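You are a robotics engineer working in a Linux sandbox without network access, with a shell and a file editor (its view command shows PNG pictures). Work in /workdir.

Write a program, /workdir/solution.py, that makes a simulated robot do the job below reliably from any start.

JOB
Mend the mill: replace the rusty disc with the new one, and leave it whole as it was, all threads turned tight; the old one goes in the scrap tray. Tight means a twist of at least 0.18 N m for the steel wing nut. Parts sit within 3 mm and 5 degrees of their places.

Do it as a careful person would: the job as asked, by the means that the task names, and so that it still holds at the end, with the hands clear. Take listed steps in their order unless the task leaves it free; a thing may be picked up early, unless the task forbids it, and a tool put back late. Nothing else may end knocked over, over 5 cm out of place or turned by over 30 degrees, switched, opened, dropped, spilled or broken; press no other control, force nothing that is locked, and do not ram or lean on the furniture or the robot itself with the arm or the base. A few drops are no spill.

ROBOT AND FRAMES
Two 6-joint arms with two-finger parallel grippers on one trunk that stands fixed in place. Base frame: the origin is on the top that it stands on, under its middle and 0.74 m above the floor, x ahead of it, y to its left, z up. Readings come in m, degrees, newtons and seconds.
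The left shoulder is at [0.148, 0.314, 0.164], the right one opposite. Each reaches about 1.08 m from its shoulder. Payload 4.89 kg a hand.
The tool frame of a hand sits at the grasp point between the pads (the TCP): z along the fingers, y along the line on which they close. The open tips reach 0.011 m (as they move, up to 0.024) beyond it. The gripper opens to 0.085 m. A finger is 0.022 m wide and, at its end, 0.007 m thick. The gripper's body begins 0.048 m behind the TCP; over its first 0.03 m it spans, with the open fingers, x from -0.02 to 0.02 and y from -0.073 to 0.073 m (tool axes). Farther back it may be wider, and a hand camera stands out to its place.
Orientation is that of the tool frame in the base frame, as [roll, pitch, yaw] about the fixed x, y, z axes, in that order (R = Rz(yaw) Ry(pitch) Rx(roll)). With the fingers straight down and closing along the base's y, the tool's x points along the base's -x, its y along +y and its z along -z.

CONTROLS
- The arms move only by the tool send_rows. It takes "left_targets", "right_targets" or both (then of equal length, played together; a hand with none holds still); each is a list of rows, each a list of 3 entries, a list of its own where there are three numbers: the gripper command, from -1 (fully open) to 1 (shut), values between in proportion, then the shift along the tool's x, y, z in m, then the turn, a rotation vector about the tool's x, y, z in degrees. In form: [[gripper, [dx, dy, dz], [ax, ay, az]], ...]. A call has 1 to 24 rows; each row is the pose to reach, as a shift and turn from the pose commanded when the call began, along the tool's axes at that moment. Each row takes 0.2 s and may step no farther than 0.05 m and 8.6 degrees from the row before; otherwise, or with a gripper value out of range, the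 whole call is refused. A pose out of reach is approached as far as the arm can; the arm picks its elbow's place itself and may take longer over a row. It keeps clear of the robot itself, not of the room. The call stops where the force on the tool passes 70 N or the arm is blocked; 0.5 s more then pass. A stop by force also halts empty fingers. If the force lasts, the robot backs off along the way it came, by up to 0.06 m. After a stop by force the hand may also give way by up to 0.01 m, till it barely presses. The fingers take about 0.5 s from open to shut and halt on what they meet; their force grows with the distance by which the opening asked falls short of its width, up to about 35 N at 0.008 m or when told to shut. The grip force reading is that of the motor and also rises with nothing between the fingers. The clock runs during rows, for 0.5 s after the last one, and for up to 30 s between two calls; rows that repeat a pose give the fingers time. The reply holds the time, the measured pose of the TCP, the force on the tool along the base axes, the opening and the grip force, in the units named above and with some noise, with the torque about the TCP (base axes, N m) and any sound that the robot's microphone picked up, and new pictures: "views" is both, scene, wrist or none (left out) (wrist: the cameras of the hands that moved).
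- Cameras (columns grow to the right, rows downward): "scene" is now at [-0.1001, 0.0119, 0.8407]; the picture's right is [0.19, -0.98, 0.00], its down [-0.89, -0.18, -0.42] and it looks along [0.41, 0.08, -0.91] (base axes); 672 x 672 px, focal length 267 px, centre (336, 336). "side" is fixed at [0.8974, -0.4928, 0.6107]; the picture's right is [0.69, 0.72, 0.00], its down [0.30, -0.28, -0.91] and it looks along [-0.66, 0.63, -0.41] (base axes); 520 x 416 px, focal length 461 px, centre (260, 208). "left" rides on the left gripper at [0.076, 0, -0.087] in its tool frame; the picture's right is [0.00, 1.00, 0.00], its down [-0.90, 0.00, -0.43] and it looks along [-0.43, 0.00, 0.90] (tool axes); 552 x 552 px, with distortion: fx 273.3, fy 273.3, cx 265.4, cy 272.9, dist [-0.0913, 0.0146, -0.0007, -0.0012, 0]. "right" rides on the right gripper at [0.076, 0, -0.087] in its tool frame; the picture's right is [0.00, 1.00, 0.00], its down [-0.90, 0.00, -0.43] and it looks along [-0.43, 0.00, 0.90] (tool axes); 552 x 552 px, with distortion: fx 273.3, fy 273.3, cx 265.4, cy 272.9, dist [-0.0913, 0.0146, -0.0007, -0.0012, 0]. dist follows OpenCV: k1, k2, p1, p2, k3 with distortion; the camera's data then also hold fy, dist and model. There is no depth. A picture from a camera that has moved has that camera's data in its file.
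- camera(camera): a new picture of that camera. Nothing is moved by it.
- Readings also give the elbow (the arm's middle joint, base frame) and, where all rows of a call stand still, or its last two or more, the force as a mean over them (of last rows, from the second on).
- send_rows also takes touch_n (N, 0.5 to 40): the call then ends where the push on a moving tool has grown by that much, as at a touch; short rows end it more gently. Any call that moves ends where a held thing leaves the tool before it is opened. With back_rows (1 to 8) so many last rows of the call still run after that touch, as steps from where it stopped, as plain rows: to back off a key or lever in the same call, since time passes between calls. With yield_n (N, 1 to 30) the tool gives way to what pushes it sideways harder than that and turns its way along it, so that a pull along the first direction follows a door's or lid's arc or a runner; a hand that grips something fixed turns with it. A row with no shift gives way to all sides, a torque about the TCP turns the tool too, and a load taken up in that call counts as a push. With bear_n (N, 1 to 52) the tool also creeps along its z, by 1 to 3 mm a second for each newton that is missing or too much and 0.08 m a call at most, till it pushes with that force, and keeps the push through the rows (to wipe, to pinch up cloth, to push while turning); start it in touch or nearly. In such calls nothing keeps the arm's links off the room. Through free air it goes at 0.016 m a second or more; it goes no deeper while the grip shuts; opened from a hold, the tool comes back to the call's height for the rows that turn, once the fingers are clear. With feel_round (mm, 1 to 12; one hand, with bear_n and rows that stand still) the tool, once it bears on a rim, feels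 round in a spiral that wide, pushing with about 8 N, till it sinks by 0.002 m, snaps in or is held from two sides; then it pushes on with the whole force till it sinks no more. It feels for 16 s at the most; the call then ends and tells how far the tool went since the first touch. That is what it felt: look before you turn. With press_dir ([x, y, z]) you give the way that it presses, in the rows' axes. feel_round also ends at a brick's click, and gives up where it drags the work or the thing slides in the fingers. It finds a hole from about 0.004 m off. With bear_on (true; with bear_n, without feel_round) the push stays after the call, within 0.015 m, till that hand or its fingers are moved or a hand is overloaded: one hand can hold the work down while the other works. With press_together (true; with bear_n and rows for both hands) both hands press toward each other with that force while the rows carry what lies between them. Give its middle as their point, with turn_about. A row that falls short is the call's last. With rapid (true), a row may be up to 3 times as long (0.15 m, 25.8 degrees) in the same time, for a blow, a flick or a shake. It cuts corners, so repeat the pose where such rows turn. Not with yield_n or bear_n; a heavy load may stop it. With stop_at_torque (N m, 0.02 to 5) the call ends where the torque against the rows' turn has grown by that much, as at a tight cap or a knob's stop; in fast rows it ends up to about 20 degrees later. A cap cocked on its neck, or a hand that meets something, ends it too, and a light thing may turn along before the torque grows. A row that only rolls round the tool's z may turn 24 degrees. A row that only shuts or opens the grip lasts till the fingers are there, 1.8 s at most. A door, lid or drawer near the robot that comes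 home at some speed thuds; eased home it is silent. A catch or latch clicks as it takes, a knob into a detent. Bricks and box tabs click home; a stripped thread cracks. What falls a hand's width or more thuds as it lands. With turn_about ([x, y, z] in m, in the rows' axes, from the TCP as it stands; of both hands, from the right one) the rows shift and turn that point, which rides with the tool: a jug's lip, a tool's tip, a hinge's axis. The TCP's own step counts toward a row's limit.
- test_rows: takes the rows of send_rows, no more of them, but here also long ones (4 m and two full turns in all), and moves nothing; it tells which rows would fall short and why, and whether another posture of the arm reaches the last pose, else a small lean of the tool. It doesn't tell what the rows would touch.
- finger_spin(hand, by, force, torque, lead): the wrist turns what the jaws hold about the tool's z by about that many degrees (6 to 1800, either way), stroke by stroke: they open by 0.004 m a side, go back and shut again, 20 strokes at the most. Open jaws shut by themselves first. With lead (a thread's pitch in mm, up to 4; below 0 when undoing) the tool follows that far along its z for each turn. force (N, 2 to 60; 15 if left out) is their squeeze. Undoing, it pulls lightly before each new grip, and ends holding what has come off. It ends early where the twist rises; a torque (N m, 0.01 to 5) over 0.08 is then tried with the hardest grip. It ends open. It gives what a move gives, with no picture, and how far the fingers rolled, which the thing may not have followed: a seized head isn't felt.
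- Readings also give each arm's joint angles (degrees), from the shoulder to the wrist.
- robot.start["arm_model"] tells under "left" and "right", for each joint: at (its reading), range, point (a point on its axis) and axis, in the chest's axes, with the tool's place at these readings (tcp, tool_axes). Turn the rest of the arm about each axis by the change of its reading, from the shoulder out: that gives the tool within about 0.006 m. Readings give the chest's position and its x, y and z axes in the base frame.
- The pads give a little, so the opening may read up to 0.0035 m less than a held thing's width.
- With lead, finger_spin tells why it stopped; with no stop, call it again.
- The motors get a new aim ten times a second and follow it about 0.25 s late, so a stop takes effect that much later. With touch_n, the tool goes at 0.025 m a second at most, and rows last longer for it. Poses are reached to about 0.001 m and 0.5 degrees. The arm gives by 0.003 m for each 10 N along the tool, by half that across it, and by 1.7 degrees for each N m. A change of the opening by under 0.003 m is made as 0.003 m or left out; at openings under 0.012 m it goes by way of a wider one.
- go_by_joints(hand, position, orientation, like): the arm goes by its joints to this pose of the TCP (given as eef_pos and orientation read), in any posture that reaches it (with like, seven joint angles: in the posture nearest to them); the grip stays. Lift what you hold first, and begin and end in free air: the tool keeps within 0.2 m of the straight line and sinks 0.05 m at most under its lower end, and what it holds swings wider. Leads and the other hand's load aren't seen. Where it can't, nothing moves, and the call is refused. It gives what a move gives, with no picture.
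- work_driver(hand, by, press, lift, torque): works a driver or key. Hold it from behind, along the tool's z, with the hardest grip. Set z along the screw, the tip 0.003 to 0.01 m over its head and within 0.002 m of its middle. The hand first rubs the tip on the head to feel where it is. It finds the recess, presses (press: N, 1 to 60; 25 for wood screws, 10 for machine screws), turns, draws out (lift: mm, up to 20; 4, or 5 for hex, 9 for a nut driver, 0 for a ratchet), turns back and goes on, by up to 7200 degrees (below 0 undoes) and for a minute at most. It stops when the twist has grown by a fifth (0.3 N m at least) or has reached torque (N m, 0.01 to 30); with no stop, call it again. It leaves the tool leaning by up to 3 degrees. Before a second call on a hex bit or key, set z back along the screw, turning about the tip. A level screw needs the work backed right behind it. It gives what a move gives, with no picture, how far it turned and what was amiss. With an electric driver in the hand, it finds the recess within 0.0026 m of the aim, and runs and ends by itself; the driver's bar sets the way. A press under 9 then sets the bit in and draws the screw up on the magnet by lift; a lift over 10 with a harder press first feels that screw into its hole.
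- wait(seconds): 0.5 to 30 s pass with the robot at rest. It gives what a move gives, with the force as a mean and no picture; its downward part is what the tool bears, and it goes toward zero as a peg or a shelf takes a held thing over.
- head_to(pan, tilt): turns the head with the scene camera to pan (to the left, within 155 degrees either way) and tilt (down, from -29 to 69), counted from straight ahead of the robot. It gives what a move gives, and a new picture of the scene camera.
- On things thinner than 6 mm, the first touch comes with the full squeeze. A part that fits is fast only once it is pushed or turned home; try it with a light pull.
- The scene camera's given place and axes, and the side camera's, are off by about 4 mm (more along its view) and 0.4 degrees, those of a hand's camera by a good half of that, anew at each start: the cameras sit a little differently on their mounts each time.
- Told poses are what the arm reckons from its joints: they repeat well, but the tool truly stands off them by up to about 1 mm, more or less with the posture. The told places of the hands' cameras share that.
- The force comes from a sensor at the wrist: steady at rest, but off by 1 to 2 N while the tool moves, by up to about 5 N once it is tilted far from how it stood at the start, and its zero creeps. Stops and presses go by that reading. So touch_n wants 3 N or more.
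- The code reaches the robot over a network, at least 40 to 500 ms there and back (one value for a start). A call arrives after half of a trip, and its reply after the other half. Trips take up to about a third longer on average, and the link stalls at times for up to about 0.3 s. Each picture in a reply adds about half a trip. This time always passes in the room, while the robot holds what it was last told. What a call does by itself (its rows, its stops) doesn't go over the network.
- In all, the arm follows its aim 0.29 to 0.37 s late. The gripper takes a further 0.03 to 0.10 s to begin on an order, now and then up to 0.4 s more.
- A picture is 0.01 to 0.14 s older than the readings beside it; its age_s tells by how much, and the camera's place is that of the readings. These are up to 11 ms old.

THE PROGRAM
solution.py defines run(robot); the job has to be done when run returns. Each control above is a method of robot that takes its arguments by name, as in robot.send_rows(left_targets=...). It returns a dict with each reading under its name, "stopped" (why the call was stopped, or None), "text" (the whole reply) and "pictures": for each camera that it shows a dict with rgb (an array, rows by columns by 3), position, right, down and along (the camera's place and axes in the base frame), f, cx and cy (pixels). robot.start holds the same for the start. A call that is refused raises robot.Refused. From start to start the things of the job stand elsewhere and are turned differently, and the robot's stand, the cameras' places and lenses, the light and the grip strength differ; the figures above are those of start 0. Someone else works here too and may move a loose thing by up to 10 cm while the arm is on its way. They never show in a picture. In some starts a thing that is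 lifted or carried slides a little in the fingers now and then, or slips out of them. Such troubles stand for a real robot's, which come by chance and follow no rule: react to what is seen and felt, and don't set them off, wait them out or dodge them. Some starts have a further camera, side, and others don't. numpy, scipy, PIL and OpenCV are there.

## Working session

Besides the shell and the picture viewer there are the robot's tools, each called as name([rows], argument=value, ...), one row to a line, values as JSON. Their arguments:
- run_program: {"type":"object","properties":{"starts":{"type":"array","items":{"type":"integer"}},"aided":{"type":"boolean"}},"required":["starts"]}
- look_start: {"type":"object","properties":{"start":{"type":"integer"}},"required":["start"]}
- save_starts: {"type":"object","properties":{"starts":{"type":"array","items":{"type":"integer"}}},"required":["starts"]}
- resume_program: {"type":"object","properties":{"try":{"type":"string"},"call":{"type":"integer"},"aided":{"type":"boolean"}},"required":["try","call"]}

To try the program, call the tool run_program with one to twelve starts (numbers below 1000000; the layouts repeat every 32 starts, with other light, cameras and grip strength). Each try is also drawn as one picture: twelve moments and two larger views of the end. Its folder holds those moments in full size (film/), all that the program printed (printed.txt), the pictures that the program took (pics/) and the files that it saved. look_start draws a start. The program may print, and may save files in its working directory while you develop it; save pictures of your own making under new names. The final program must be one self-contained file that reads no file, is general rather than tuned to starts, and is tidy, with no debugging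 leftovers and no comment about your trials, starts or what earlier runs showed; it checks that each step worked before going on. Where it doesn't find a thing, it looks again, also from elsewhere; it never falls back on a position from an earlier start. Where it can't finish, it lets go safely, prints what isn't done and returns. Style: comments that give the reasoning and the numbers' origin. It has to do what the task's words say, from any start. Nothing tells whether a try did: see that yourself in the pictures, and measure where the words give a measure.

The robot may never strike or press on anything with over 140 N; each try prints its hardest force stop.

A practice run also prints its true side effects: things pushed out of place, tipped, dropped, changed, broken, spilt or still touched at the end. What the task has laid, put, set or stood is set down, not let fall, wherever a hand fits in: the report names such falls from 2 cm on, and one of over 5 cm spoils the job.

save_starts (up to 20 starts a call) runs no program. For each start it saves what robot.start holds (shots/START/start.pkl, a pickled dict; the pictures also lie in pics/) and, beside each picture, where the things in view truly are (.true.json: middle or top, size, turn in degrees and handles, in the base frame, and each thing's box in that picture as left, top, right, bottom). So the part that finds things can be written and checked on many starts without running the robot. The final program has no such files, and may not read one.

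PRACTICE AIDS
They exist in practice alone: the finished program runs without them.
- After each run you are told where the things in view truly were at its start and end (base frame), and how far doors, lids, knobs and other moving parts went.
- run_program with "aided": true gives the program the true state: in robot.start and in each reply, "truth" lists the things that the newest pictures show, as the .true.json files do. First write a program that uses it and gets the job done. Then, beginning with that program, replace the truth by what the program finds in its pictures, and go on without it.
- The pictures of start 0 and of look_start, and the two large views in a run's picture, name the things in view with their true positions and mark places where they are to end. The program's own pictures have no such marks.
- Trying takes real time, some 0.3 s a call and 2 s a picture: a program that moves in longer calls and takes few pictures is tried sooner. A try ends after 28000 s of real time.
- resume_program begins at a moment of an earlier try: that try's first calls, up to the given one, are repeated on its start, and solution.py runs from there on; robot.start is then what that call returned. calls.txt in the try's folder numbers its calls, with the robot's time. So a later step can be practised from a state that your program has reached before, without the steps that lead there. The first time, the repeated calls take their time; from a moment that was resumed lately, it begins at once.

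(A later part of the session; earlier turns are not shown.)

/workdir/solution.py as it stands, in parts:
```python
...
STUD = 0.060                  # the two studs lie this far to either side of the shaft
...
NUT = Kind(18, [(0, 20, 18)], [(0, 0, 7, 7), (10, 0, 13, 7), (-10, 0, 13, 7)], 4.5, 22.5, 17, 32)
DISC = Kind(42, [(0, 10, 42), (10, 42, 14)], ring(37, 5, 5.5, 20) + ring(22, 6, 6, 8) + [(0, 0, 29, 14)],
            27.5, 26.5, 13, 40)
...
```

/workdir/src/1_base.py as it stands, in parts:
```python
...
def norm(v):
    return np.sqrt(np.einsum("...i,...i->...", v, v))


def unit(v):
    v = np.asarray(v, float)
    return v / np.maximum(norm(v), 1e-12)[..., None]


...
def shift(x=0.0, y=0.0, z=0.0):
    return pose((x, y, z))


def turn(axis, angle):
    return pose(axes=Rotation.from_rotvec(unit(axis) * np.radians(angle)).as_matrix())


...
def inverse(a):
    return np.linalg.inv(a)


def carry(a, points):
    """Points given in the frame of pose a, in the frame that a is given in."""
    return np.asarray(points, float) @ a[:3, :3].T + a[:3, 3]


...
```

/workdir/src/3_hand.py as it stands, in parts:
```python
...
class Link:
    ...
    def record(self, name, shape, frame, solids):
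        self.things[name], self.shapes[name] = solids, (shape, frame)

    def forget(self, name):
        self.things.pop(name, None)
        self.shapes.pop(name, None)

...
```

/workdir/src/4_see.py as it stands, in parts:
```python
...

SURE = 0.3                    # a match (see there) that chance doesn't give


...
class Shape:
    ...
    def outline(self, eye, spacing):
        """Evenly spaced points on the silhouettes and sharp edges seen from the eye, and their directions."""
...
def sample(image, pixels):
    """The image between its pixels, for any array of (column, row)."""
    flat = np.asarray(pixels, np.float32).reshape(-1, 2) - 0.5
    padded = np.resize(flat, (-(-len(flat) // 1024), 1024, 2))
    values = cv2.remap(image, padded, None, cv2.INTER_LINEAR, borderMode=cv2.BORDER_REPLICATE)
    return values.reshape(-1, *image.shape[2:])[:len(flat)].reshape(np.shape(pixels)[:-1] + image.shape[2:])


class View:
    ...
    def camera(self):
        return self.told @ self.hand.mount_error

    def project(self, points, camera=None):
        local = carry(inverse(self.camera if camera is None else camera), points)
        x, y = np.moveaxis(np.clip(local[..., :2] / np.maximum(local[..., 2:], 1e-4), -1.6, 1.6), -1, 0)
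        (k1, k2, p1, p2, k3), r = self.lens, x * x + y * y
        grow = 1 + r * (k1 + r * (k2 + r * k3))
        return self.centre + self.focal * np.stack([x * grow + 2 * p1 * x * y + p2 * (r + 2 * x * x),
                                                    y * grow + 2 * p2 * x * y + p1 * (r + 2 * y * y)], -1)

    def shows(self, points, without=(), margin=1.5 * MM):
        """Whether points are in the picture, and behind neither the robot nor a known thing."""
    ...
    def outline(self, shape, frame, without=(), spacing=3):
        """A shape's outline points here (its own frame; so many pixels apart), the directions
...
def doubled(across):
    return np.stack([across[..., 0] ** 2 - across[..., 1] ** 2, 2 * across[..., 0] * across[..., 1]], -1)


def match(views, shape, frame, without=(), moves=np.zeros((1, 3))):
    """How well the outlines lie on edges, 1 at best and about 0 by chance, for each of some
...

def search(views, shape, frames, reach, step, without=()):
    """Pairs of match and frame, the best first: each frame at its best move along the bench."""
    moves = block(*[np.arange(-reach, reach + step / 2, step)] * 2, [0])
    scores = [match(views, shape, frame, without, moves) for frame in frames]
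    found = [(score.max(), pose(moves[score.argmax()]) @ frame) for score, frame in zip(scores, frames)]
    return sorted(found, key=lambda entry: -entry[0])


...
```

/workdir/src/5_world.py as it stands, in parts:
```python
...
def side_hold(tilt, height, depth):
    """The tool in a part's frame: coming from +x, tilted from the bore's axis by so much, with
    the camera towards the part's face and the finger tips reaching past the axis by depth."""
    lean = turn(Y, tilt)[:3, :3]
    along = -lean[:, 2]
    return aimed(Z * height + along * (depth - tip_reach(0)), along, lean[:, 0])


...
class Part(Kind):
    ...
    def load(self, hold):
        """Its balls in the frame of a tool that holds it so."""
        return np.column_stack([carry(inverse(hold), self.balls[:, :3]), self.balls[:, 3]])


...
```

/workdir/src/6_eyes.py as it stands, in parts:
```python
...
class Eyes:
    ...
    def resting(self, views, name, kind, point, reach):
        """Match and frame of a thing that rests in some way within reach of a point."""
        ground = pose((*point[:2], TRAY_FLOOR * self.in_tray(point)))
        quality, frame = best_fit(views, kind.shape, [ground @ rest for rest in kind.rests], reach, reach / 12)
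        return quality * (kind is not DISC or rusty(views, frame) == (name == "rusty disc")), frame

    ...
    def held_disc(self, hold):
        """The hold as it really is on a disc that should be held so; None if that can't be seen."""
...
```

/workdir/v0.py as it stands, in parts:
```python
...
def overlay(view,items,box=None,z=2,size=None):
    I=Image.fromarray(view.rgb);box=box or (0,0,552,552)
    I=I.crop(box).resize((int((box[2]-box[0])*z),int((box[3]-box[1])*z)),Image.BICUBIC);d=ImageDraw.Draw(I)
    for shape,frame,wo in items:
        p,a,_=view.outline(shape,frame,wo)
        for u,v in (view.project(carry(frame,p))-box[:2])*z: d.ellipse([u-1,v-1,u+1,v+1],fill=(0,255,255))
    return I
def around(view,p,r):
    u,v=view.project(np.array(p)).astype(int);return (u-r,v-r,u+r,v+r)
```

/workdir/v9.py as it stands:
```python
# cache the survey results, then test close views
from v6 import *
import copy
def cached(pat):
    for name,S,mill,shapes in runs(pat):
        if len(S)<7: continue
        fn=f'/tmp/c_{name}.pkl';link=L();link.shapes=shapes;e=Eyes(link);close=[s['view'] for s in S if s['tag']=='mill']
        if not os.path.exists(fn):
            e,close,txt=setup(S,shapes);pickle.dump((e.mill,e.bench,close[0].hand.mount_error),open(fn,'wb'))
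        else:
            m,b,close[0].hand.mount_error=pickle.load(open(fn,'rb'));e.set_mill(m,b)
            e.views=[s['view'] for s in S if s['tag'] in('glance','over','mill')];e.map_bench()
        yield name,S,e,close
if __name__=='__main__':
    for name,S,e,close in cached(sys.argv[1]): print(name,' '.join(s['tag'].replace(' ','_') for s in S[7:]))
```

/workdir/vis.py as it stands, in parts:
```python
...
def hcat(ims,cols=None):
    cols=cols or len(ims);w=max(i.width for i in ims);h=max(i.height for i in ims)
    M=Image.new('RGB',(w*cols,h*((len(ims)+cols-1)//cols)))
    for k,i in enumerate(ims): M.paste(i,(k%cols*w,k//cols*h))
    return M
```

View /tmp/s.png

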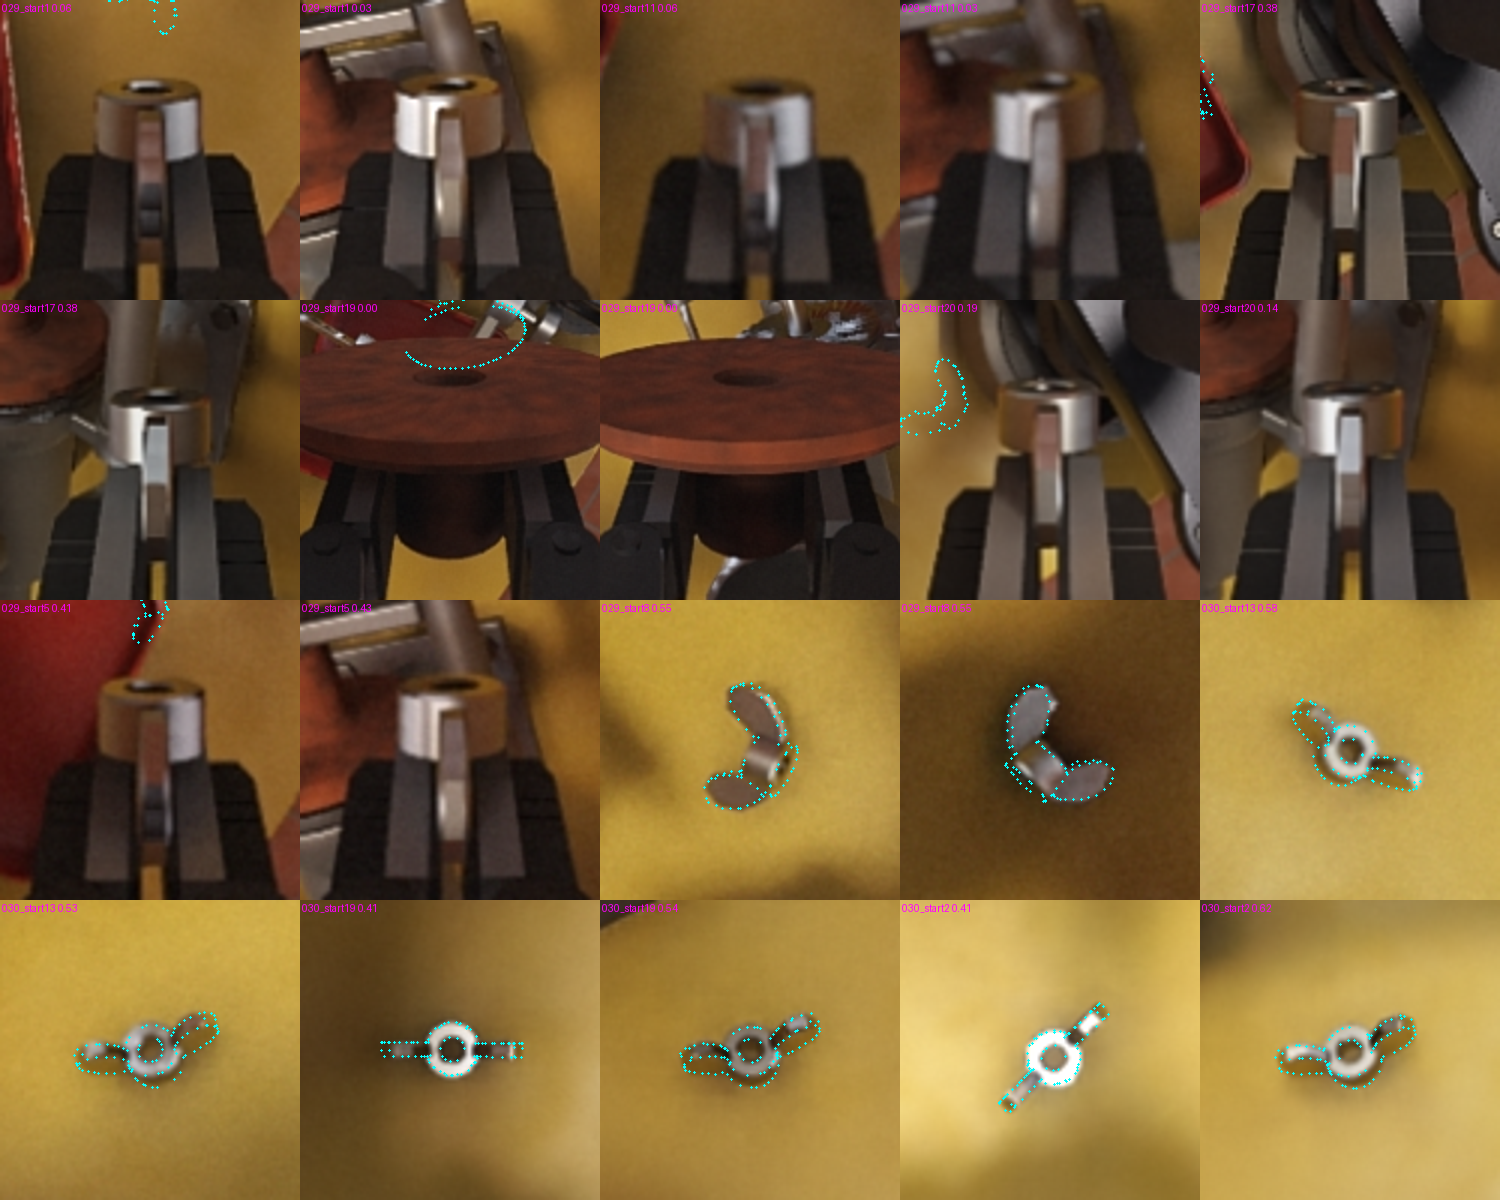

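```bash
cd /workdir; cat > v11.py <<'E'
from v9 import *
def feats(v,shape,f):
    p,a,share=v.outline(shape,f)
    if len(p)<5: return None
    px=v.project(carry(f,p));d=doubled(a);s=(sample(v.grain,px)[:,1:]*d).sum(1)
    ang=np.arange(6)*np.pi/3;w=((1+d@np.array([np.cos(ang),np.sin(ang)]))/2)**2
    ori=((s@w)/(w.sum(0)+1)).min()
    c=v.project(carry(f,shape.middle));r=unit(px-c);w=np.maximum(r@np.array([np.cos(ang),np.sin(ang)]),0)**2
    sec=((s@w)/(w.sum(0)+1)).min()
    hull=cv2.convexHull(px.astype(np.float32))[:,0];hp=np.vstack([np.linspace(a_,b_,4) for a_,b_ in zip(hull,np.roll(hull,1,0))])
    R=norm(px-c).max();ring=np.vstack([hp+unit(hp-c)*k for k in(5,7,9,11)])
    sur=sample(v.grain,ring)[:,0].mean()
    return [s.mean(),share,ori,sec,sur,len(p),f[2,2]]
out=[]
for name,S,e,close in cached(sys.argv[1]):
    for k in(-1,1): NUT.record(e.link,f'nut {k}',e.mill@shift(y=k*STUD))
    for s in S:
        if s['load'] or s['tag'].startswith('held') or (s['tag']=='fallen' and 'start8' not in name): continue
        v=s['view']
        for nm,kind,tn in(('new disc',DISC,'new disc'),('tray',TRAY,'nix scrap'),('nut',NUT,'steel wing nut')):
            if kind is NUT and s['tag']=='glance': continue
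            C=[np.array(t.get('centre') or t['top']) for t in s['truth'] if t['name']==tn]
            cells,size=e.cells()[1:-1,1:-1]+0.01*Z,round(2*kind.radius/CELL)
            shown=v.shows(cells.reshape(-1,3),margin=0.004).reshape(cells.shape[:2])
            busy=sample(cv2.blur(np.float32(v.grain[...,0]>0.7),(3,3)),v.project(cells))*shown*(e.link.things["clutter"][0](cells)>-0.015)
            busy=ndimage.gaussian_filter(busy,size/3,mode="constant");peaks=(busy==ndimage.maximum_filter(busy,size))&(busy>0.02)
            for point in cells[peaks][np.argsort(-busy[peaks])[:6]]:
                q,f=e.resting([v],nm,kind,point,0.008+kind.radius/2)
                if q>.25:
                    err=min([norm((carry(f,kind.shape.middle)-c)[:2]) for c in C],default=1)
                    out.append((name,s['tag'],nm,err,q,feats(v,kind.shape,f),norm(v.camera[:3,3]-f[:3,3])))
    pickle.dump(out,open('/tmp/f_%s.pkl'%sys.argv[1][:3],'wb'))
E
export OMP_NUM_THREADS=1 OPENBLAS_NUM_THREADS=1; (timeout 570 python3 v11.py '029_start[18]*' &  timeout 570 python3 v11.py '030_start[12]*'; wait); python3 - <<'E'
import pickle,numpy as np
np.set_printoptions(precision=2,suppress=True,linewidth=200)
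O=pickle.load(open('/tmp/f_029.pkl','rb'))+pickle.load(open('/tmp/f_030.pkl','rb'))
for nm in('new disc','tray','nut'):
    for lab,sel in(('true',lambda e:e<.007),('false',lambda e:e>.04)):
        F=np.array([o[5] for o in O if o[2]==nm and sel(o[3]) and o[5]]);print(nm,lab,len(F))
        for k,n in enumerate('mean share ori sec sur'.split()): print('   ',n,np.percentile(F[:,k],[0,10,50,90,98,100]))
E
```

```text
new disc true 75
    mean [0.49 0.68 0.76 0.81 0.87 0.87]
    share [0.4  0.55 1.   1.   1.   1.  ]
    ori [0.27 0.55 0.65 0.73 0.8  0.82]
    sec [-0.    0.18  0.62  0.71  0.77  0.8 ]
    sur [0.07 0.1  0.16 0.3  0.48 0.5 ]
new disc false 288
    mean [0.25 0.3  0.4  0.56 0.87 0.91]
    share [0.24 0.41 0.67 1.   1.   1.  ]
    ori [-0.45 -0.11  0.12  0.34  0.65  0.71]
    sec [-0.19 -0.03  0.01  0.14  0.27  0.36]
    sur [0.03 0.21 0.35 0.54 0.63 0.74]
tray true 59
    mean [0.37 0.58 0.66 0.75 0.76 0.78]
    share [0.32 0.44 0.76 1.   1.   1.  ]
    ori [0.33 0.39 0.55 0.68 0.72 0.73]
    sec [-0.04  0.12  0.5   0.64  0.68  0.73]
    sur [0.11 0.14 0.22 0.39 0.43 0.44]
tray false 55
    mean [0.25 0.25 0.32 0.47 0.54 0.6 ]
    share [0.36 0.42 0.72 1.   1.   1.  ]
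    ori [-0.32 -0.09  0.14  0.31  0.42  0.44]
    sec [-0.11 -0.06  0.02  0.16  0.27  0.28]
    sur [0.18 0.24 0.32 0.45 0.47 0.59]
nut true 17
    mean [0.4  0.41 0.52 0.57 0.61 0.62]
    share [1. 1. 1. 1. 1. 1.]
    ori [0.27 0.29 0.42 0.51 0.53 0.53]
    sec [0.21 0.24 0.37 0.46 0.49 0.51]
    sur [0.07 0.08 0.12 0.19 0.29 0.32]
nut false 441
    mean [0.25 0.27 0.36 0.48 0.56 0.67]
    share [0.39 0.65 1.   1.   1.   1.  ]
    ori [-0.66 -0.48  0.02  0.28  0.38  0.42]
    sec [-0.33 -0.02  0.1   0.26  0.35  0.47]
    sur [0.09 0.29 0.45 0.6  0.68 0.77]
```

```bash
cd /workdir; python3 - <<'E'
import pickle,numpy as np
np.set_printoptions(precision=2,suppress=True,linewidth=200)
O=pickle.load(open('/tmp/f_029.pkl','rb'))+pickle.load(open('/tmp/f_030.pkl','rb'))
for n,g in (('min',lambda F:np.minimum(F[:,2],F[:,3])),('sec-.5sur',lambda F:F[:,3]-.5*F[:,4]),('min-.5sur',lambda F:np.minimum(F[:,2],F[:,3])-.5*F[:,4]),('mean-sur',lambda F:F[:,0]*F[:,1]-F[:,4]),('sec-sur',lambda F:F[:,3]-F[:,4])):
  print(n)
  for nm in('new disc','tray','nut'):
    T=np.array([o[5] for o in O if o[2]==nm and o[3]<.007 and o[5] and o[5][1]>.7]);F=np.array([o[5] for o in O if o[2]==nm and o[3]>.04 and o[5]])
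    print('   ',nm,np.sort(g(T))[:5],np.median(g(T)).round(2),'|',np.sort(g(F))[-6:])
print([(o[0],o[1],round(o[6],2),np.array(o[5])) for o in O if o[2]=='nut' and o[3]<.007 and o[5][3]<.3])
E
```

```text
min
    new disc [0.18 0.32 0.37 0.47 0.49] 0.62 | [0.22 0.22 0.23 0.25 0.28 0.31]
    tray [0.22 0.29 0.33 0.34 0.36] 0.52 | [0.14 0.15 0.16 0.17 0.18 0.18]
    nut [0.21 0.22 0.26 0.29 0.31] 0.37 | [0.32 0.33 0.34 0.35 0.35 0.35]
sec-.5sur
    new disc [0.08 0.09 0.29 0.33 0.35] 0.57 | [0.07 0.07 0.09 0.09 0.1  0.14]
    tray [0.09 0.21 0.22 0.26 0.26] 0.41 | [0.04 0.04 0.05 0.06 0.06 0.07]
    nut [0.14 0.15 0.17 0.19 0.24] 0.31 | [0.24 0.26 0.31 0.31 0.33 0.41]
min-.5sur
    new disc [0.08 0.09 0.29 0.33 0.35] 0.55 | [0.04 0.07 0.07 0.09 0.1  0.14]
    tray [0.09 0.21 0.22 0.24 0.26] 0.41 | [0.02 0.03 0.04 0.05 0.06 0.06]
    nut [0.14 0.15 0.17 0.19 0.24] 0.31 | [0.2  0.23 0.24 0.24 0.25 0.28]
mean-sur
    new disc [-0.04  0.22  0.25  0.32  0.36] 0.59 | [0.21 0.22 0.22 0.27 0.27 0.28]
    tray [0.02 0.02 0.08 0.08 0.1 ] 0.33 | [0.07 0.13 0.14 0.15 0.17 0.19]
    nut [0.16 0.23 0.26 0.27 0.29] 0.4 | [0.31 0.34 0.34 0.38 0.43 0.45]
sec-sur
    new disc [-0.15 -0.02  0.19  0.19  0.22] 0.51 | [-0.06 -0.05 -0.05 -0.05 -0.05 -0.03]
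    tray [-0.04  0.04  0.05  0.09  0.11] 0.32 | [-0.13 -0.09 -0.07 -0.06 -0.06 -0.04]
    nut [0.04 0.07 0.08 0.11 0.12] 0.25 | [0.14 0.17 0.22 0.23 0.24 0.36]
[('030_start13', 'new disc', np.float64(0.24), array([ 0.4 ,  1.  ,  0.33,  0.29,  0.24, 86.  ,  1.  ])), ('030_start13', 'nut 1', np.float64(0.25), array([ 0.41,  1.  ,  0.3 ,  0.26,  0.14, 81.  ,  1.  ])), ('030_start19', 'nut 1', np.float64(0.23), array([ 0.41,  1.  ,  0.27,  0.22,  0.15, 97.  ,  1.  ])), ('030_start2', 'nut 1', np.float64(0.23), array([ 0.41,  1.  ,  0.27,  0.21,  0.12, 96.  ,  1.  ]))]
```

```bash
cd /workdir; python3 - <<'E'
s=open('v11.py').read()
s=s.replace("out.append((name,s['tag'],nm,err,q,feats(v,kind.shape,f),norm(v.camera[:3,3]-f[:3,3])))","F=feats(v,kind.shape,f)\n                    if F and err>.04 and min(F[2],F[3])>.25: out.append((min(F[2],F[3]),F[4],overlay(v,[(kind.shape,f,())],around(v,carry(f,kind.shape.middle),50),2)))")
s=s.replace("(('new disc',DISC,'new disc'),('tray',TRAY,'nix scrap'),('nut',NUT,'steel wing nut'))","(('nut',NUT,'steel wing nut'),)").replace("/tmp/f_","/tmp/g_")
open('v12.py','w').write(s)
E
export OMP_NUM_THREADS=1 OPENBLAS_NUM_THREADS=1; (timeout 570 python3 v12.py '029_start[18]*' &  timeout 570 python3 v12.py '030_start[12]*'; wait); python3 - <<'E'
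import pickle,vis
from PIL import ImageDraw
O=sorted(pickle.load(open('/tmp/g_029.pkl','rb'))+pickle.load(open('/tmp/g_030.pkl','rb')),key=lambda o:-o[0])
for o in O: ImageDraw.Draw(o[2]).text((2,2),'%.2f %.2f'%o[:2],fill=(255,0,255))
print(len(O));vis.hcat([o[2] for o in O[:21]],7).save('/tmp/s.png')
E
```

```text
14
```

View /tmp/s.png

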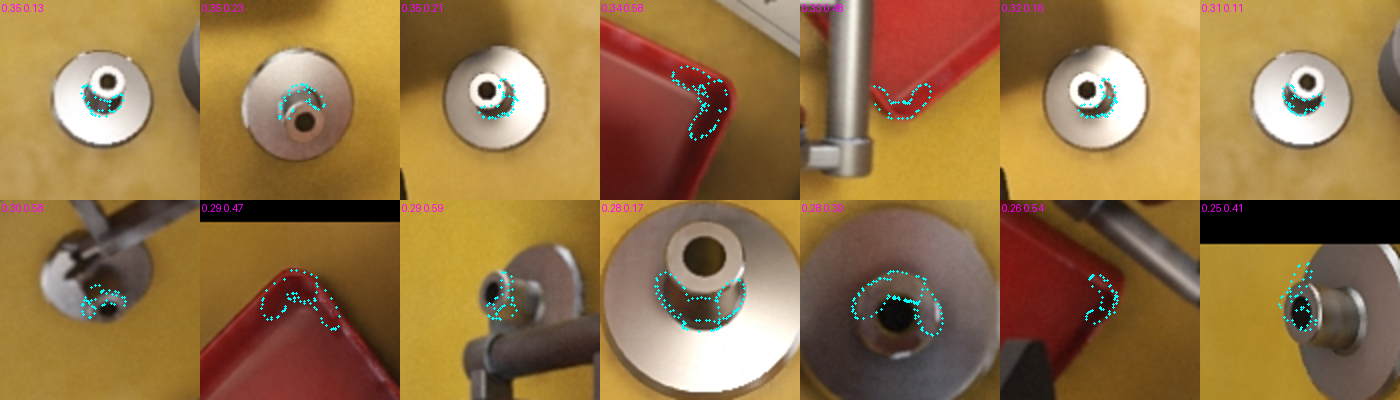

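```bash
cd /workdir; python3 - <<'E'
s=open('src/4_see.py').read()
s=s.replace('''def search(views, shape, frames''','''def proof(views, shape, frame, without=()):
    """Like match, but in each view the weakest side or direction of the outline counts.

    A small shape can lie along any long edge by chance, but not all round.
    """
    bins, worst = np.array([turn(Z, angle)[:2, 0] for angle in range(0, 360, 60)]).T, []
    for view in views:
        points, across, _ = view.outline(shape, frame, without)
        pixels = view.project(carry(frame, np.vstack([shape.middle, points])))
        agree = (sample(view.grain, pixels)[1:, 1:] * doubled(across)).sum(1)
        weights = np.hstack([np.maximum(unit(pixels[1:] - pixels[0]) @ bins, 0), (1 + doubled(across) @ bins) / 2]) ** 2
        worst.append((agree @ weights / (weights.sum(0) + 1)).min())
    return np.mean(worst)


def search(views, shape, frames''')
s=s.replace('''SURE = 0.3                    # a match (see there) that chance doesn't give
''','''SURE, PROVEN = 0.3, 0.2       # values of match and of proof (see there) that chance doesn't give
''')
open('src/4_see.py','w').write(s)
E
cat > v13.py <<'E'
from v9 import *
ims=[]
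for name,S,e,close in cached('0[23][90]_*'):
    for s in S:
        if s['tag'] in('held new','held rusty') or (s['tag']=='fallen' and '029_start19' in name):
            v=s['view'];tn='new disc' if 'new' in s['tag'] else 'rusty disc';T=[t for t in s['truth'] if t['name']==tn]
            e.link.forget('rusty disc');e.link.forget('yoke');e.hand=types.SimpleNamespace(pose=s['tool']);e.shoot=lambda h:v
            hold=side_hold(72,DISC.pad_height,.013);t0=time.time();h=e.held_disc(hold)
            if h is None: print(name,s['tag'],None);h=hold
            f=s['tool']@inverse(h);c=carry(inverse(s['tool']),T[0]['centre'])*1e3;m=carry(inverse(h),DISC.shape.middle)*1e3
            print(name,s['tag'],'%.2f'%match([v],DISC.shape,f)[0],'sh %.2f'%v.outline(DISC.shape,f)[2],c.round(1),(m-c).round(1),'tilt %.1f vs'%np.degrees(np.arccos(f[2,2])),T[0]['tilt'],'%.1fs'%(time.time()-t0))
            ims.append(overlay(v,[(DISC.shape,f,())],(90,150,450,510),1))
vis.hcat(ims[:15],5).save('/tmp/s.png')
E
timeout 570 python3 v13.py
```

```text
029_start19 held rusty 0.57 sh 0.43 [ 4.9 -0.  17.6] [ 0.4  0.  -1.3] tilt 91.6 vs 90 0.5s
029_start19 fallen 0.62 sh 0.89 [ 5.1  0.6 17.6] [-1.1 -0.6 -0.5] tilt 93.9 vs 94 0.4s
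029_start19 fallen 0.76 sh 0.89 [ 4.8 -0.3 17.5] [-1.3  0.3 -0.8] tilt 76.0 vs 76 0.4s
030_start0 held rusty 0.59 sh 0.48 [ 4.5 -0.1 14.6] [-2.7  0.1  1.5] tilt 89.6 vs 90 0.5s
030_start1 held rusty 0.64 sh 0.45 [ 5.   0.4 13.9] [ 0.  -0.4 -0.9] tilt 91.2 vs 90 0.5s
030_start13 held rusty 0.64 sh 0.48 [ 4.7 -0.6 14.6] [ 0.6  0.6 -1.2] tilt 91.8 vs 90 0.5s
030_start13 held new 0.59 sh 0.87 [ 4.7 -0.1 13.4] [-1.3  0.1  1. ] tilt 89.4 vs 89 0.4s
030_start19 held rusty 0.54 sh 0.43 [ 5.5  0.1 17. ] [-0.6 -0.1 -0.7] tilt 90.9 vs 90 0.5s
030_start19 held new 0.67 sh 0.90 [ 6.2  0.  15.3] [-1.4 -0.   0.1] tilt 90.8 vs 90 0.4s
030_start2 held rusty 0.83 sh 0.77 [ 4.8 -0.4 14.1] [-6.1  0.4  4.3] tilt 87.2 vs 90 0.5s
030_start2 held new 0.64 sh 0.78 [ 4.6 -0.8 13.6] [-5.8  0.8  5.9] tilt 87.1 vs 90 0.4s
030_start4 held rusty 0.51 sh 0.39 [ 5.2  0.6 12.9] [ 1.3 -0.6  0.4] tilt 91.3 vs 90 0.5s
030_start4 held new 0.60 sh 0.84 [ 4.6  0.2 13.2] [-0.1 -0.2  2.4] tilt 90.8 vs 90 0.4s
030_start8 held rusty 0.83 sh 0.86 [ 5.   0.2 15.1] [-8.2 -0.2  5.8] tilt 85.8 vs 90 0.5s
```

View /tmp/s.png

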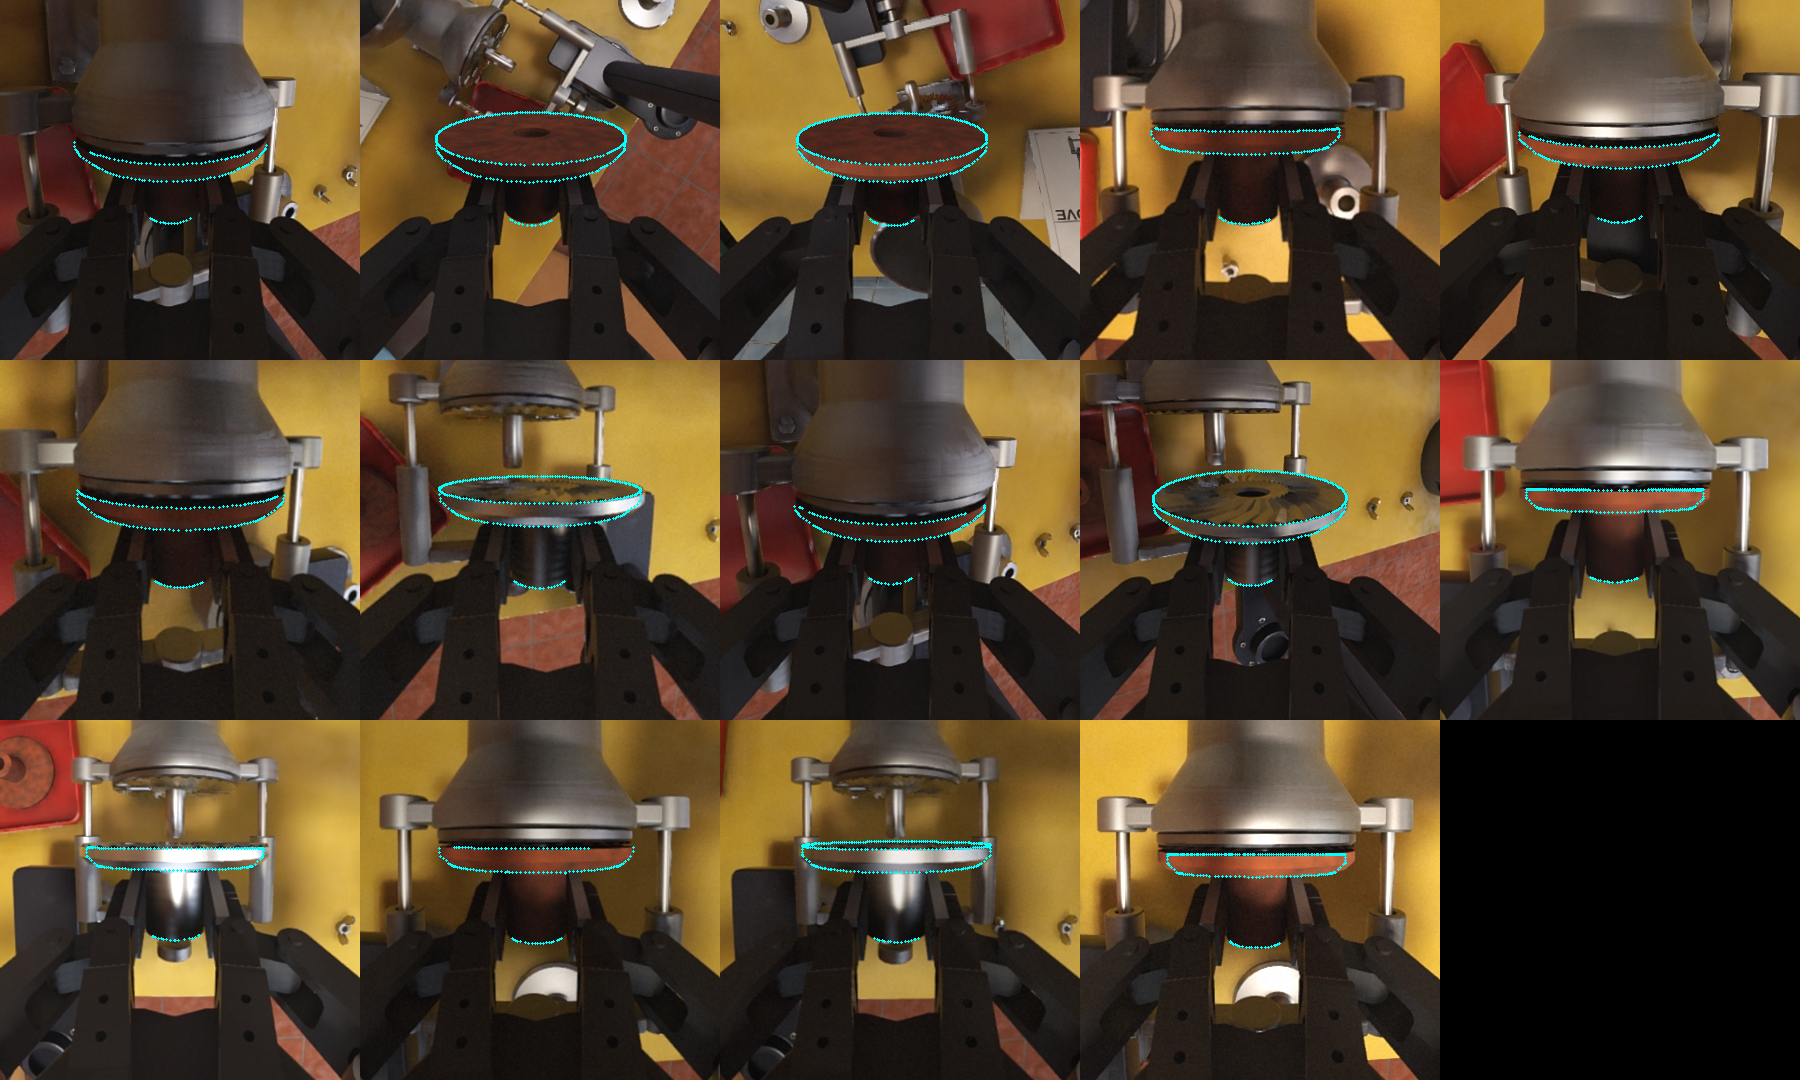

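```bash
cd /workdir; grep -h -i -B2 -A1 "left the tool\|slipped" runs/0[23][90]_*/log.txt | cut -c1-230 | head -40; cat > v14.py <<'E'
from v9 import *
ims=[]
for name,S,e,close in cached('030_start1*'):
    for s in S:
        if s['tag'] in('nut 1','new disc') and len(ims)<10:
            v=s['view'];p=np.array([e.bench[0,3],v.camera[1,3],0]);u=v.project(p)
            if not(60<u[0]<490 and 60<u[1]<400): continue
            box_=around(v,p,60);I=overlay(v,[],box_,3);d=ImageDraw.Draw(I)
            for x,c in((-.1,(0,255,255)),(-.09,(255,0,255))):
                for y in np.arange(-.05,.05,.004):
                    a,b=(v.project(np.array([x,p[1]+y,0]))-box_[:2])*3;d.ellipse([a-1,b-1,a+1,b+1],fill=c)
            d.text((2,2),'%s cam x %.3f fit %.3f'%(name,v.camera[0,3],e.bench[0,3]),fill=(255,255,255));ims.append(I)
vis.hcat(ims,5).save('/tmp/s.png')
E
python3 v14.py
```

```text
      held 158.3 steel [11.8  0.6 19.5] at [ 26.7 -59.2 178.1] tilt 90 w 0.0036
   best stand a nut [[-10.0, -220.0, 0.0]] gap 11
    #76 161.8 row 9 (right hand): the held thing left the tool ['heard: thud'] [  -5.1 -140.4  140.8] [1.5, 0.2, 0.6] 0.0
      held 161.8 steel [ 45.6 -42.4  42.7] at [  -5.1 -140.4  140.8] tilt 90 w 0.0
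FAIL undo 1 Dropped('a part slipped out of the fingers') Traceback (most recent call last):
  File "solution.py", line 803, in stand
--
    ~~~~~~~~~^^^^^^^
  File "solution.py", line 485, in send
    raise Dropped("a part slipped out of the fingers")
<run_path>.Dropped: a part slipped out of the fingers

--
   clasp ['new disc'] #169 366.0 w 27.0 [3.1 1.3 0.9] N[-10,-161,21]/0/42 y[56,0,124]/93/29 n[-25,-319,10]/0/20 n[-10,-260,10]/0/20 R[101,231,25]/0/42
      held 367.5 new d [ 5.7  0.1 13.4] at [ -20.3 -161.1   59.2] tilt 0 w 0.027
    #172 370.2 row 6 (right hand): the held thing left the tool  [   8.7 -156.4  114.5] [2.4, 1.3, -0.7] 0.0
      held 370.2 new d [69.8 41.  49.1] at [   8.7 -156.4  114.5] tilt 0 w 0.0
FAIL fit disc Dropped('a part slipped out of the fingers') Traceback (most recent call last):
  File "solution.py", line 1066, in fit_disc
--
    ~~~~~~~~~^^^^^^^
  File "solution.py", line 489, in send
    raise Dropped("a part slipped out of the fingers")
<run_path>.Dropped: a part slipped out of the fingers

--
   best stand a nut [[-10.0, -220.0, 0.0]] gap 8
      held 144.4 steel [11.3 -0.1 10.2] at [  46.8 -215.4  221.9] tilt 105 w 0.0039
    #76 146.7 row 9 (right hand): the held thing left the tool ['heard: thud'] [   9.4 -200.7  149.9] [1.4, -0.5, 1.2] 0.0
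      held 146.7 new d [ 10.9 152.2  13.8] at [   9.4 -200.7  149.9] tilt 0 w 0.0
FAIL undo 1 Dropped('a part slipped out of the fingers') Traceback (most recent call last):
  File "solution.py", line 807, in stand
--
    ~~~~~~~~~^^^^^^^
  File "solution.py", line 489, in send
    raise Dropped("a part slipped out of the fingers")
<run_path>.Dropped: a part slipped out of the fingers

--
      held 268.4 steel [11.9 -0.7 11. ] at [ -38.8 -278.4   67.2] tilt 43 w 0.004
```

View /tmp/s.png

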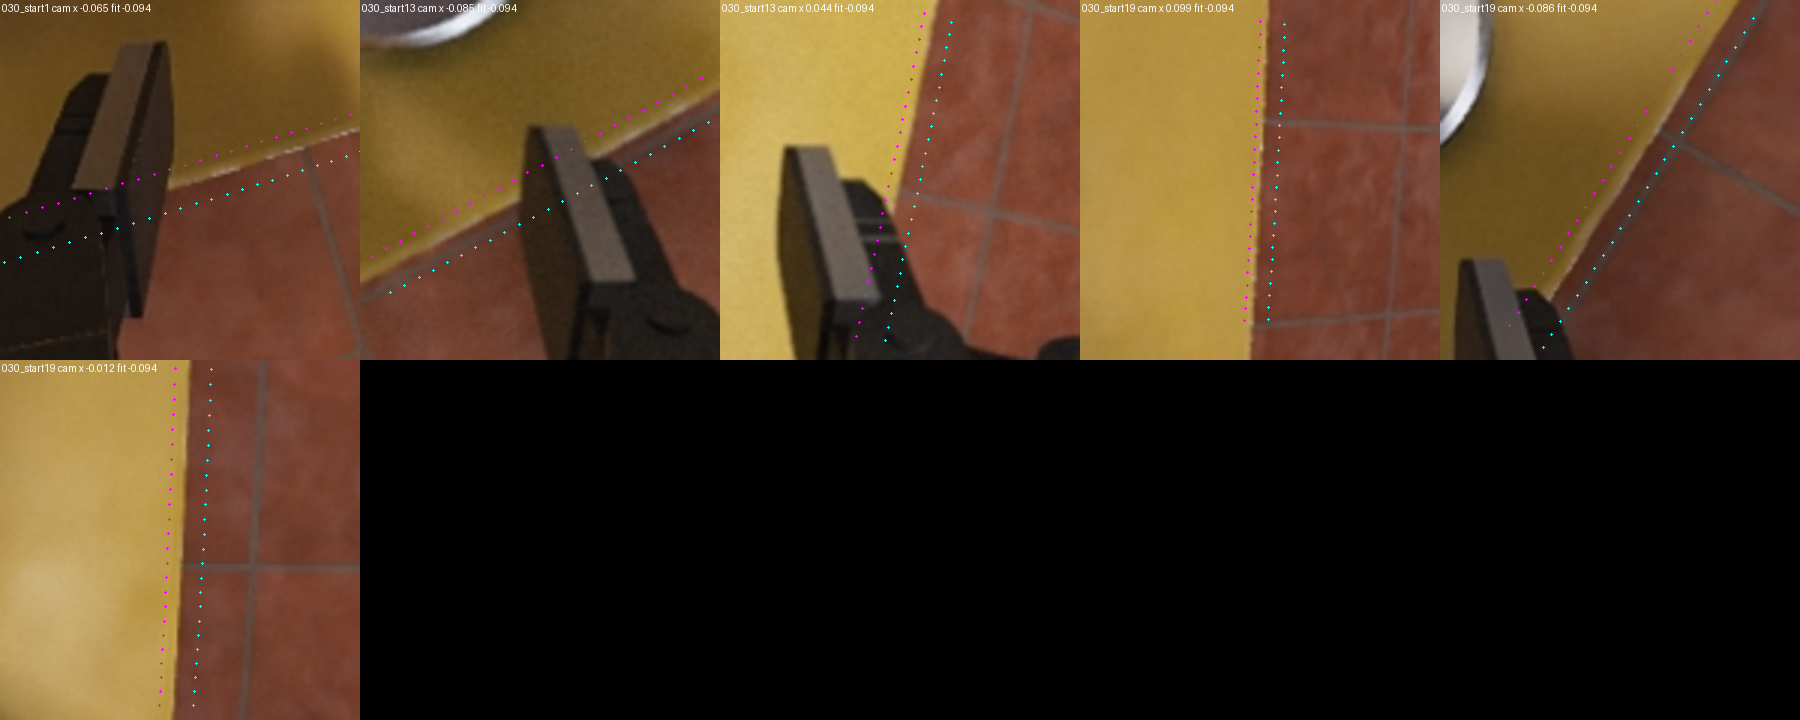

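```bash
cd /workdir; tail -22 runs/030_start4/log.txt | cut -c1-250; grep -h -A4 "slide the yoke" runs/030_start13/log.txt runs/030_start2/log.txt | cut -c1-220; cat x_mock.py mock.py | head -90
```

```text
      held 388.8 new d [ 5.2  0.1 13.7] at [ 64.7 -99.9 135.4] tilt 90 w 0.0256
    #176 394.7 row 24 (right hand): touch  [ 97.7 -99.7 135.9] [-0.2, 1.6, -4.2] 0.0256
      held 394.7 new d [ 5.4  0.3 13.2] at [ 97.7 -99.7 135.9] tilt 90 w 0.0256
   push_on ['new disc'] #176 394.7 w 25.6 [-0.2  1.6 -4.2] N[108,-100,126]/90/110 y[56,-100,124]/93/29 n[-9,-300,10]/0/20 n[-8,-220,10]/0/20 R[210,168,25]/0/42
   let_go [] #177 396.0 w 40.3 [ 1.2  1.4 -0.4] N[108,-100,124]/90/111 y[56,-100,124]/93/29 n[-9,-300,10]/0/20 n[-8,-220,10]/0/20 R[210,168,25]/0/42
DONE fit disc #178 397.5 N[108,-100,124]/90/111 y[56,-100,124]/93/29 n[-9,-300,10]/0/20 n[-8,-220,10]/0/20 R[210,168,25]/0/42
   best slide the yoke [-1, 75, 0] gap 6
   clasp ['yoke'] #184 405.2 w 16.6 [ 1.5  0.8 -0.2] N[108,-100,124]/90/111 y[56,-100,124]/93/29 n[-9,-300,10]/0/20 n[-8,-220,10]/0/20 R[210,168,25]/0/42
    #185 406.8 row 4 (right hand): touch  [  65.1 -159.6  138.4] [1.9, 0.2, -0.4] 0.0166
   let_go [] #186 408.1 w 30.1 [ 1.2  1.  -0.6] N[108,-100,124]/90/111 y[61,-100,124]/93/29 n[-9,-300,10]/0/20 n[-8,-220,10]/0/20 R[210,168,25]/0/42
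FAIL yoke in Trouble('the yoke sticks on its studs') Traceback (most recent call last):
  File "solution.py", line 1152, in run
    try: f()
         ~^^
  File "solution.py", line 1090, in <lambda>
    ("yoke in", lambda: self.slide_yoke(0)),
                        ~~~~~~~~~~~~~~~^^^
  File "solution.py", line 985, in slide_yoke
    raise Trouble("the yoke sticks on its studs")
<run_path>.Trouble: the yoke sticks on its studs

N[108,-100,124]/90/111 y[61,-100,124]/93/29 n[-9,-300,10]/0/20 n[-8,-220,10]/0/20 R[210,168,25]/0/42
   best slide the yoke [-1, 85, -15] gap 7
   clasp ['yoke'] #127 277.5 w 16.0 [-0.4  0.1  1.2] N[-11,-120,21]/0/42 y[92,100,124]/90/25 n[-25,-280,10]/0/20 n[-7,-221,10]/0/20 R[108,100,124]/90/84
   let_go [] #129 282.1 w 29.5 [-0.1  0.5  0.5] N[-11,-120,21]/0/42 y[57,100,124]/93/29 n[-25,-280,10]/0/20 n[-7,-221,10]/0/20 R[108,100,124]/90/84
DONE yoke out #130 283.5 N[-11,-120,21]/0/42 y[57,100,124]/93/29 n[-25,-280,10]/0/20 n[-7,-221,10]/0/20 R[108,100,124]/90/84
   best look [13] gap 14
--
   best slide the yoke [-1, 85, -15] gap 7
   clasp ['yoke'] #184 387.2 w 16.0 [-0.5  2.3  1.1] N[108,100,124]/90/97 y[57,100,124]/93/29 n[-25,-280,10]/0/20 n[-7,-221,10]/0/20 R[52,233,25]/0/42
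    #185 391.1 row 14 (right hand): touch  [ 98.9  36.1 138. ] [-2.1, 0.2, 0.5] 0.016
   let_go [] #186 392.3 w 30.5 [-0.4  0.1  0.5] N[108,100,124]/90/97 y[92,100,124]/90/25 n[-25,-280,10]/0/20 n[-7,-221,10]/0/20 R[52,233,25]/0/42
DONE yoke in #187 393.7 N[108,100,124]/90/97 y[92,100,124]/90/25 n[-25,-280,10]/0/20 n[-7,-221,10]/0/20 R[52,233,25]/0/42
--
   best slide the yoke [-1, 75, 0] gap 6
   clasp ['yoke'] #125 299.9 w 16.8 [1.  0.3 0.3] N[-24,-200,21]/0/42 y[92,-99,124]/90/25 n[-11,-300,10]/0/20 n[-25,-99,10]/0/20 R[108,-100,124]/90/84
   let_go [] #127 304.7 w 30.4 [0.6 0.9 0. ] N[-24,-200,21]/0/42 y[56,-100,124]/93/29 n[-11,-300,10]/0/20 n[-25,-99,10]/0/20 R[108,-100,124]/90/84
DONE yoke out #128 306.2 N[-24,-200,21]/0/42 y[56,-100,124]/93/29 n[-11,-300,10]/0/20 n[-25,-99,10]/0/20 R[108,-100,124]/90/84
   best look [2] gap 58
--
   best slide the yoke [-1, 75, 0] gap 6
   clasp ['yoke'] #180 406.8 w 16.8 [0.3 0.  0.7] N[108,-100,124]/90/89 y[56,-100,124]/93/29 n[-11,-300,10]/0/20 n[-25,-99,10]/0/20 R[170,78,25]/0/42
    #181 410.8 row 14 (right hand): touch  [  96.7 -160.6  138.4] [-1.3, 2.0, 0.1] 0.0168
   let_go [] #182 412.2 w 30.4 [-0.5  1.1  0. ] N[108,-100,124]/90/89 y[92,-100,124]/90/25 n[-11,-300,10]/0/20 n[-25,-99,10]/0/20 R[170,78,25]/0/42
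DONE yoke in #183 413.7 N[108,-100,124]/90/89 y[92,-100,124]/90/25 n[-11,-300,10]/0/20 n[-25,-99,10]/0/20 R[170,78,25]/0/42
import sys,time,pickle,numpy as np,mock
src=''.join(open('src/'+f).read() for f in('1_base.py','2_arm.py','3_hand.py','4_world.py'))+open('x_truth.py').read()+open('src/6_job.py').read()
ns={'log':lambda *a:0,'tlist':lambda d:[]};exec(src,ns);ns['WALL2']=int(sys.argv[1])
def alltruth(n):
    T={}
    for m in (n+32*k for k in (0,1,2,3,4,5)): T={**mock.truths(m),**T}
    if n%32==0: T['leaflet']={'centre':[-.204,-.198,0],'yaw':90}
    T.setdefault('leaflet',{'centre':[.4,.25,0],'yaw':90});T.setdefault('nix scrap',{'top':[.08,.22,0],'yaw':90})
    return T
H,J=ns['Hand'],ns['Job']
ob=H.best
def best(s,options,way,cost,purpose,**w):
    o=ob(s,options,way,cost,purpose,**w);g=s.gaps([way(*o)],**w)[0]
    LOG.append(purpose.split()[0]+':'+','.join(str(int(x if abs(x)>=1 else x*1e3)) if np.ndim(x)==0 else '(%.2f %.2f)'%tuple(x[:2,3]) for x in o)+'|%.0f'%(g*1e3));return o
H.best=best
J.clasp=lambda s,g,n:(s.hand.grip(g),setattr(s.hand,'opening',g))
ns['Eyes'].find=lambda s,name,near=None:(s.look(s.hand,(s.disc if near is None else near)[:3,3],.22,name,(),(name,'room')),s.disc if near is None else near)[1]
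J.lower=lambda s,t,n:s.hand.line(t)
def tn(s,side):
    lean=s.pawl_lean(side,-1);s.enter_pawl(side,-1,lean,.006,0);s.hand.line(ns['backed'](s.hand.aim,.045))
J.tighten_nut=tn
def po(s,home,n): s.hand.line(home)
J.push_on=po
if __name__=='__main__':
  for n in map(int,sys.argv[2:]):
    T=alltruth(n)
    if any(k not in T for k in('mill yoke','nix scrap','leaflet','new disc')): print(n,'no truth',list(T));continue
    ns['TRUTH']=lambda l:T;LOG=[];t=time.time();m=mock.Mock(n,ns);job=J(m)
    for name,f in job.steps():
        try: f()
        except ns['Trouble'] as e:
            if 'sticks' in str(e): continue
            LOG.append(f'\n   FAIL {name}: {e}');break
    print(n,T['mill yoke']['centre'][1],'t',int(m.t),'cpu',int(time.time()-t),' '.join(LOG),flush=True)
"""Kinematic stand-in for the robot, for checking plans offline."""
import pickle,glob,json,numpy as np
from scipy.spatial.transform import Rotation as Rot
def truths(s):
    th={}
    for f in sorted(glob.glob(f'/workdir/shots/{s}/pics/*.true.json')):
        for t in json.load(open(f))['things']:
            if 'nut' not in t['name']: th[t['name']]=t
    return th
class Mock:
    class Refused(Exception): pass
    def __init__(s,n,ns):
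        s.start=pickle.load(open(f'/workdir/shots/{n}/start.pkl','rb'));s.d=dict(s.start);s.ns=ns;s.t=0;s.calls=0
        s.arm={h:ns['Arm'](s.start,h) for h in('left','right')}
        s.T={h:ns['pose'](s.d[h+'_eef_pos'],Rot.from_euler('xyz',s.d[h+'_orientation'],degrees=True).as_matrix()) for h in s.arm}
    def send_rows(s,**k):
        s.d=dict(s.d);s.calls+=1
        for h in s.arm:
            rows=k.get(h+'_targets')
            if not rows: continue
            assert len(rows)<=24
            T0=s.T[h];prev=T0
            for g,p,r in rows:
                T=T0@s.ns['pose'](p,Rot.from_rotvec(np.radians(r)).as_matrix());D=np.linalg.inv(prev)@T
                if np.linalg.norm(D[:3,3])>.05 or np.linalg.norm(s.ns['twist'](D))>8.6: raise s.Refused('step')
                prev=T
            s.T[h]=T;s.t+=.2*len(rows)+.9
            lim=s.arm[h].limits.copy();s.arm[h].limits=lim+[-4,4];q=s.arm[h].solve(T)[0];s.arm[h].limits=lim
            s.d[h+'_eef_pos']=T[:3,3].tolist();s.d[h+'_orientation']=Rot.from_matrix(T[:3,:3]).as_euler('xyz',degrees=True).tolist()
            s.d[h+'_joint angles']=np.insert(q,2,0).tolist();s.d[h+'_width']=(1-g)*.0425
        s.d['time_s']=round(s.t,1);s.d['stopped']=None;s.d['text']='';return s.d
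    def test_rows(s,**k): return {'text':''}
    def camera(s,**k): return s.d
if __name__=='__main__':
    import sys,time
    ns={};exec(open('/workdir/solution.py').read(),ns)
    for n in sys.argv[1:]:
        t=time.time();m=Mock(int(n),ns);ns['run'](m);print('start',n,'robot s',m.t,'calls',m.calls,'cpu',round(time.time()-t,1))
```

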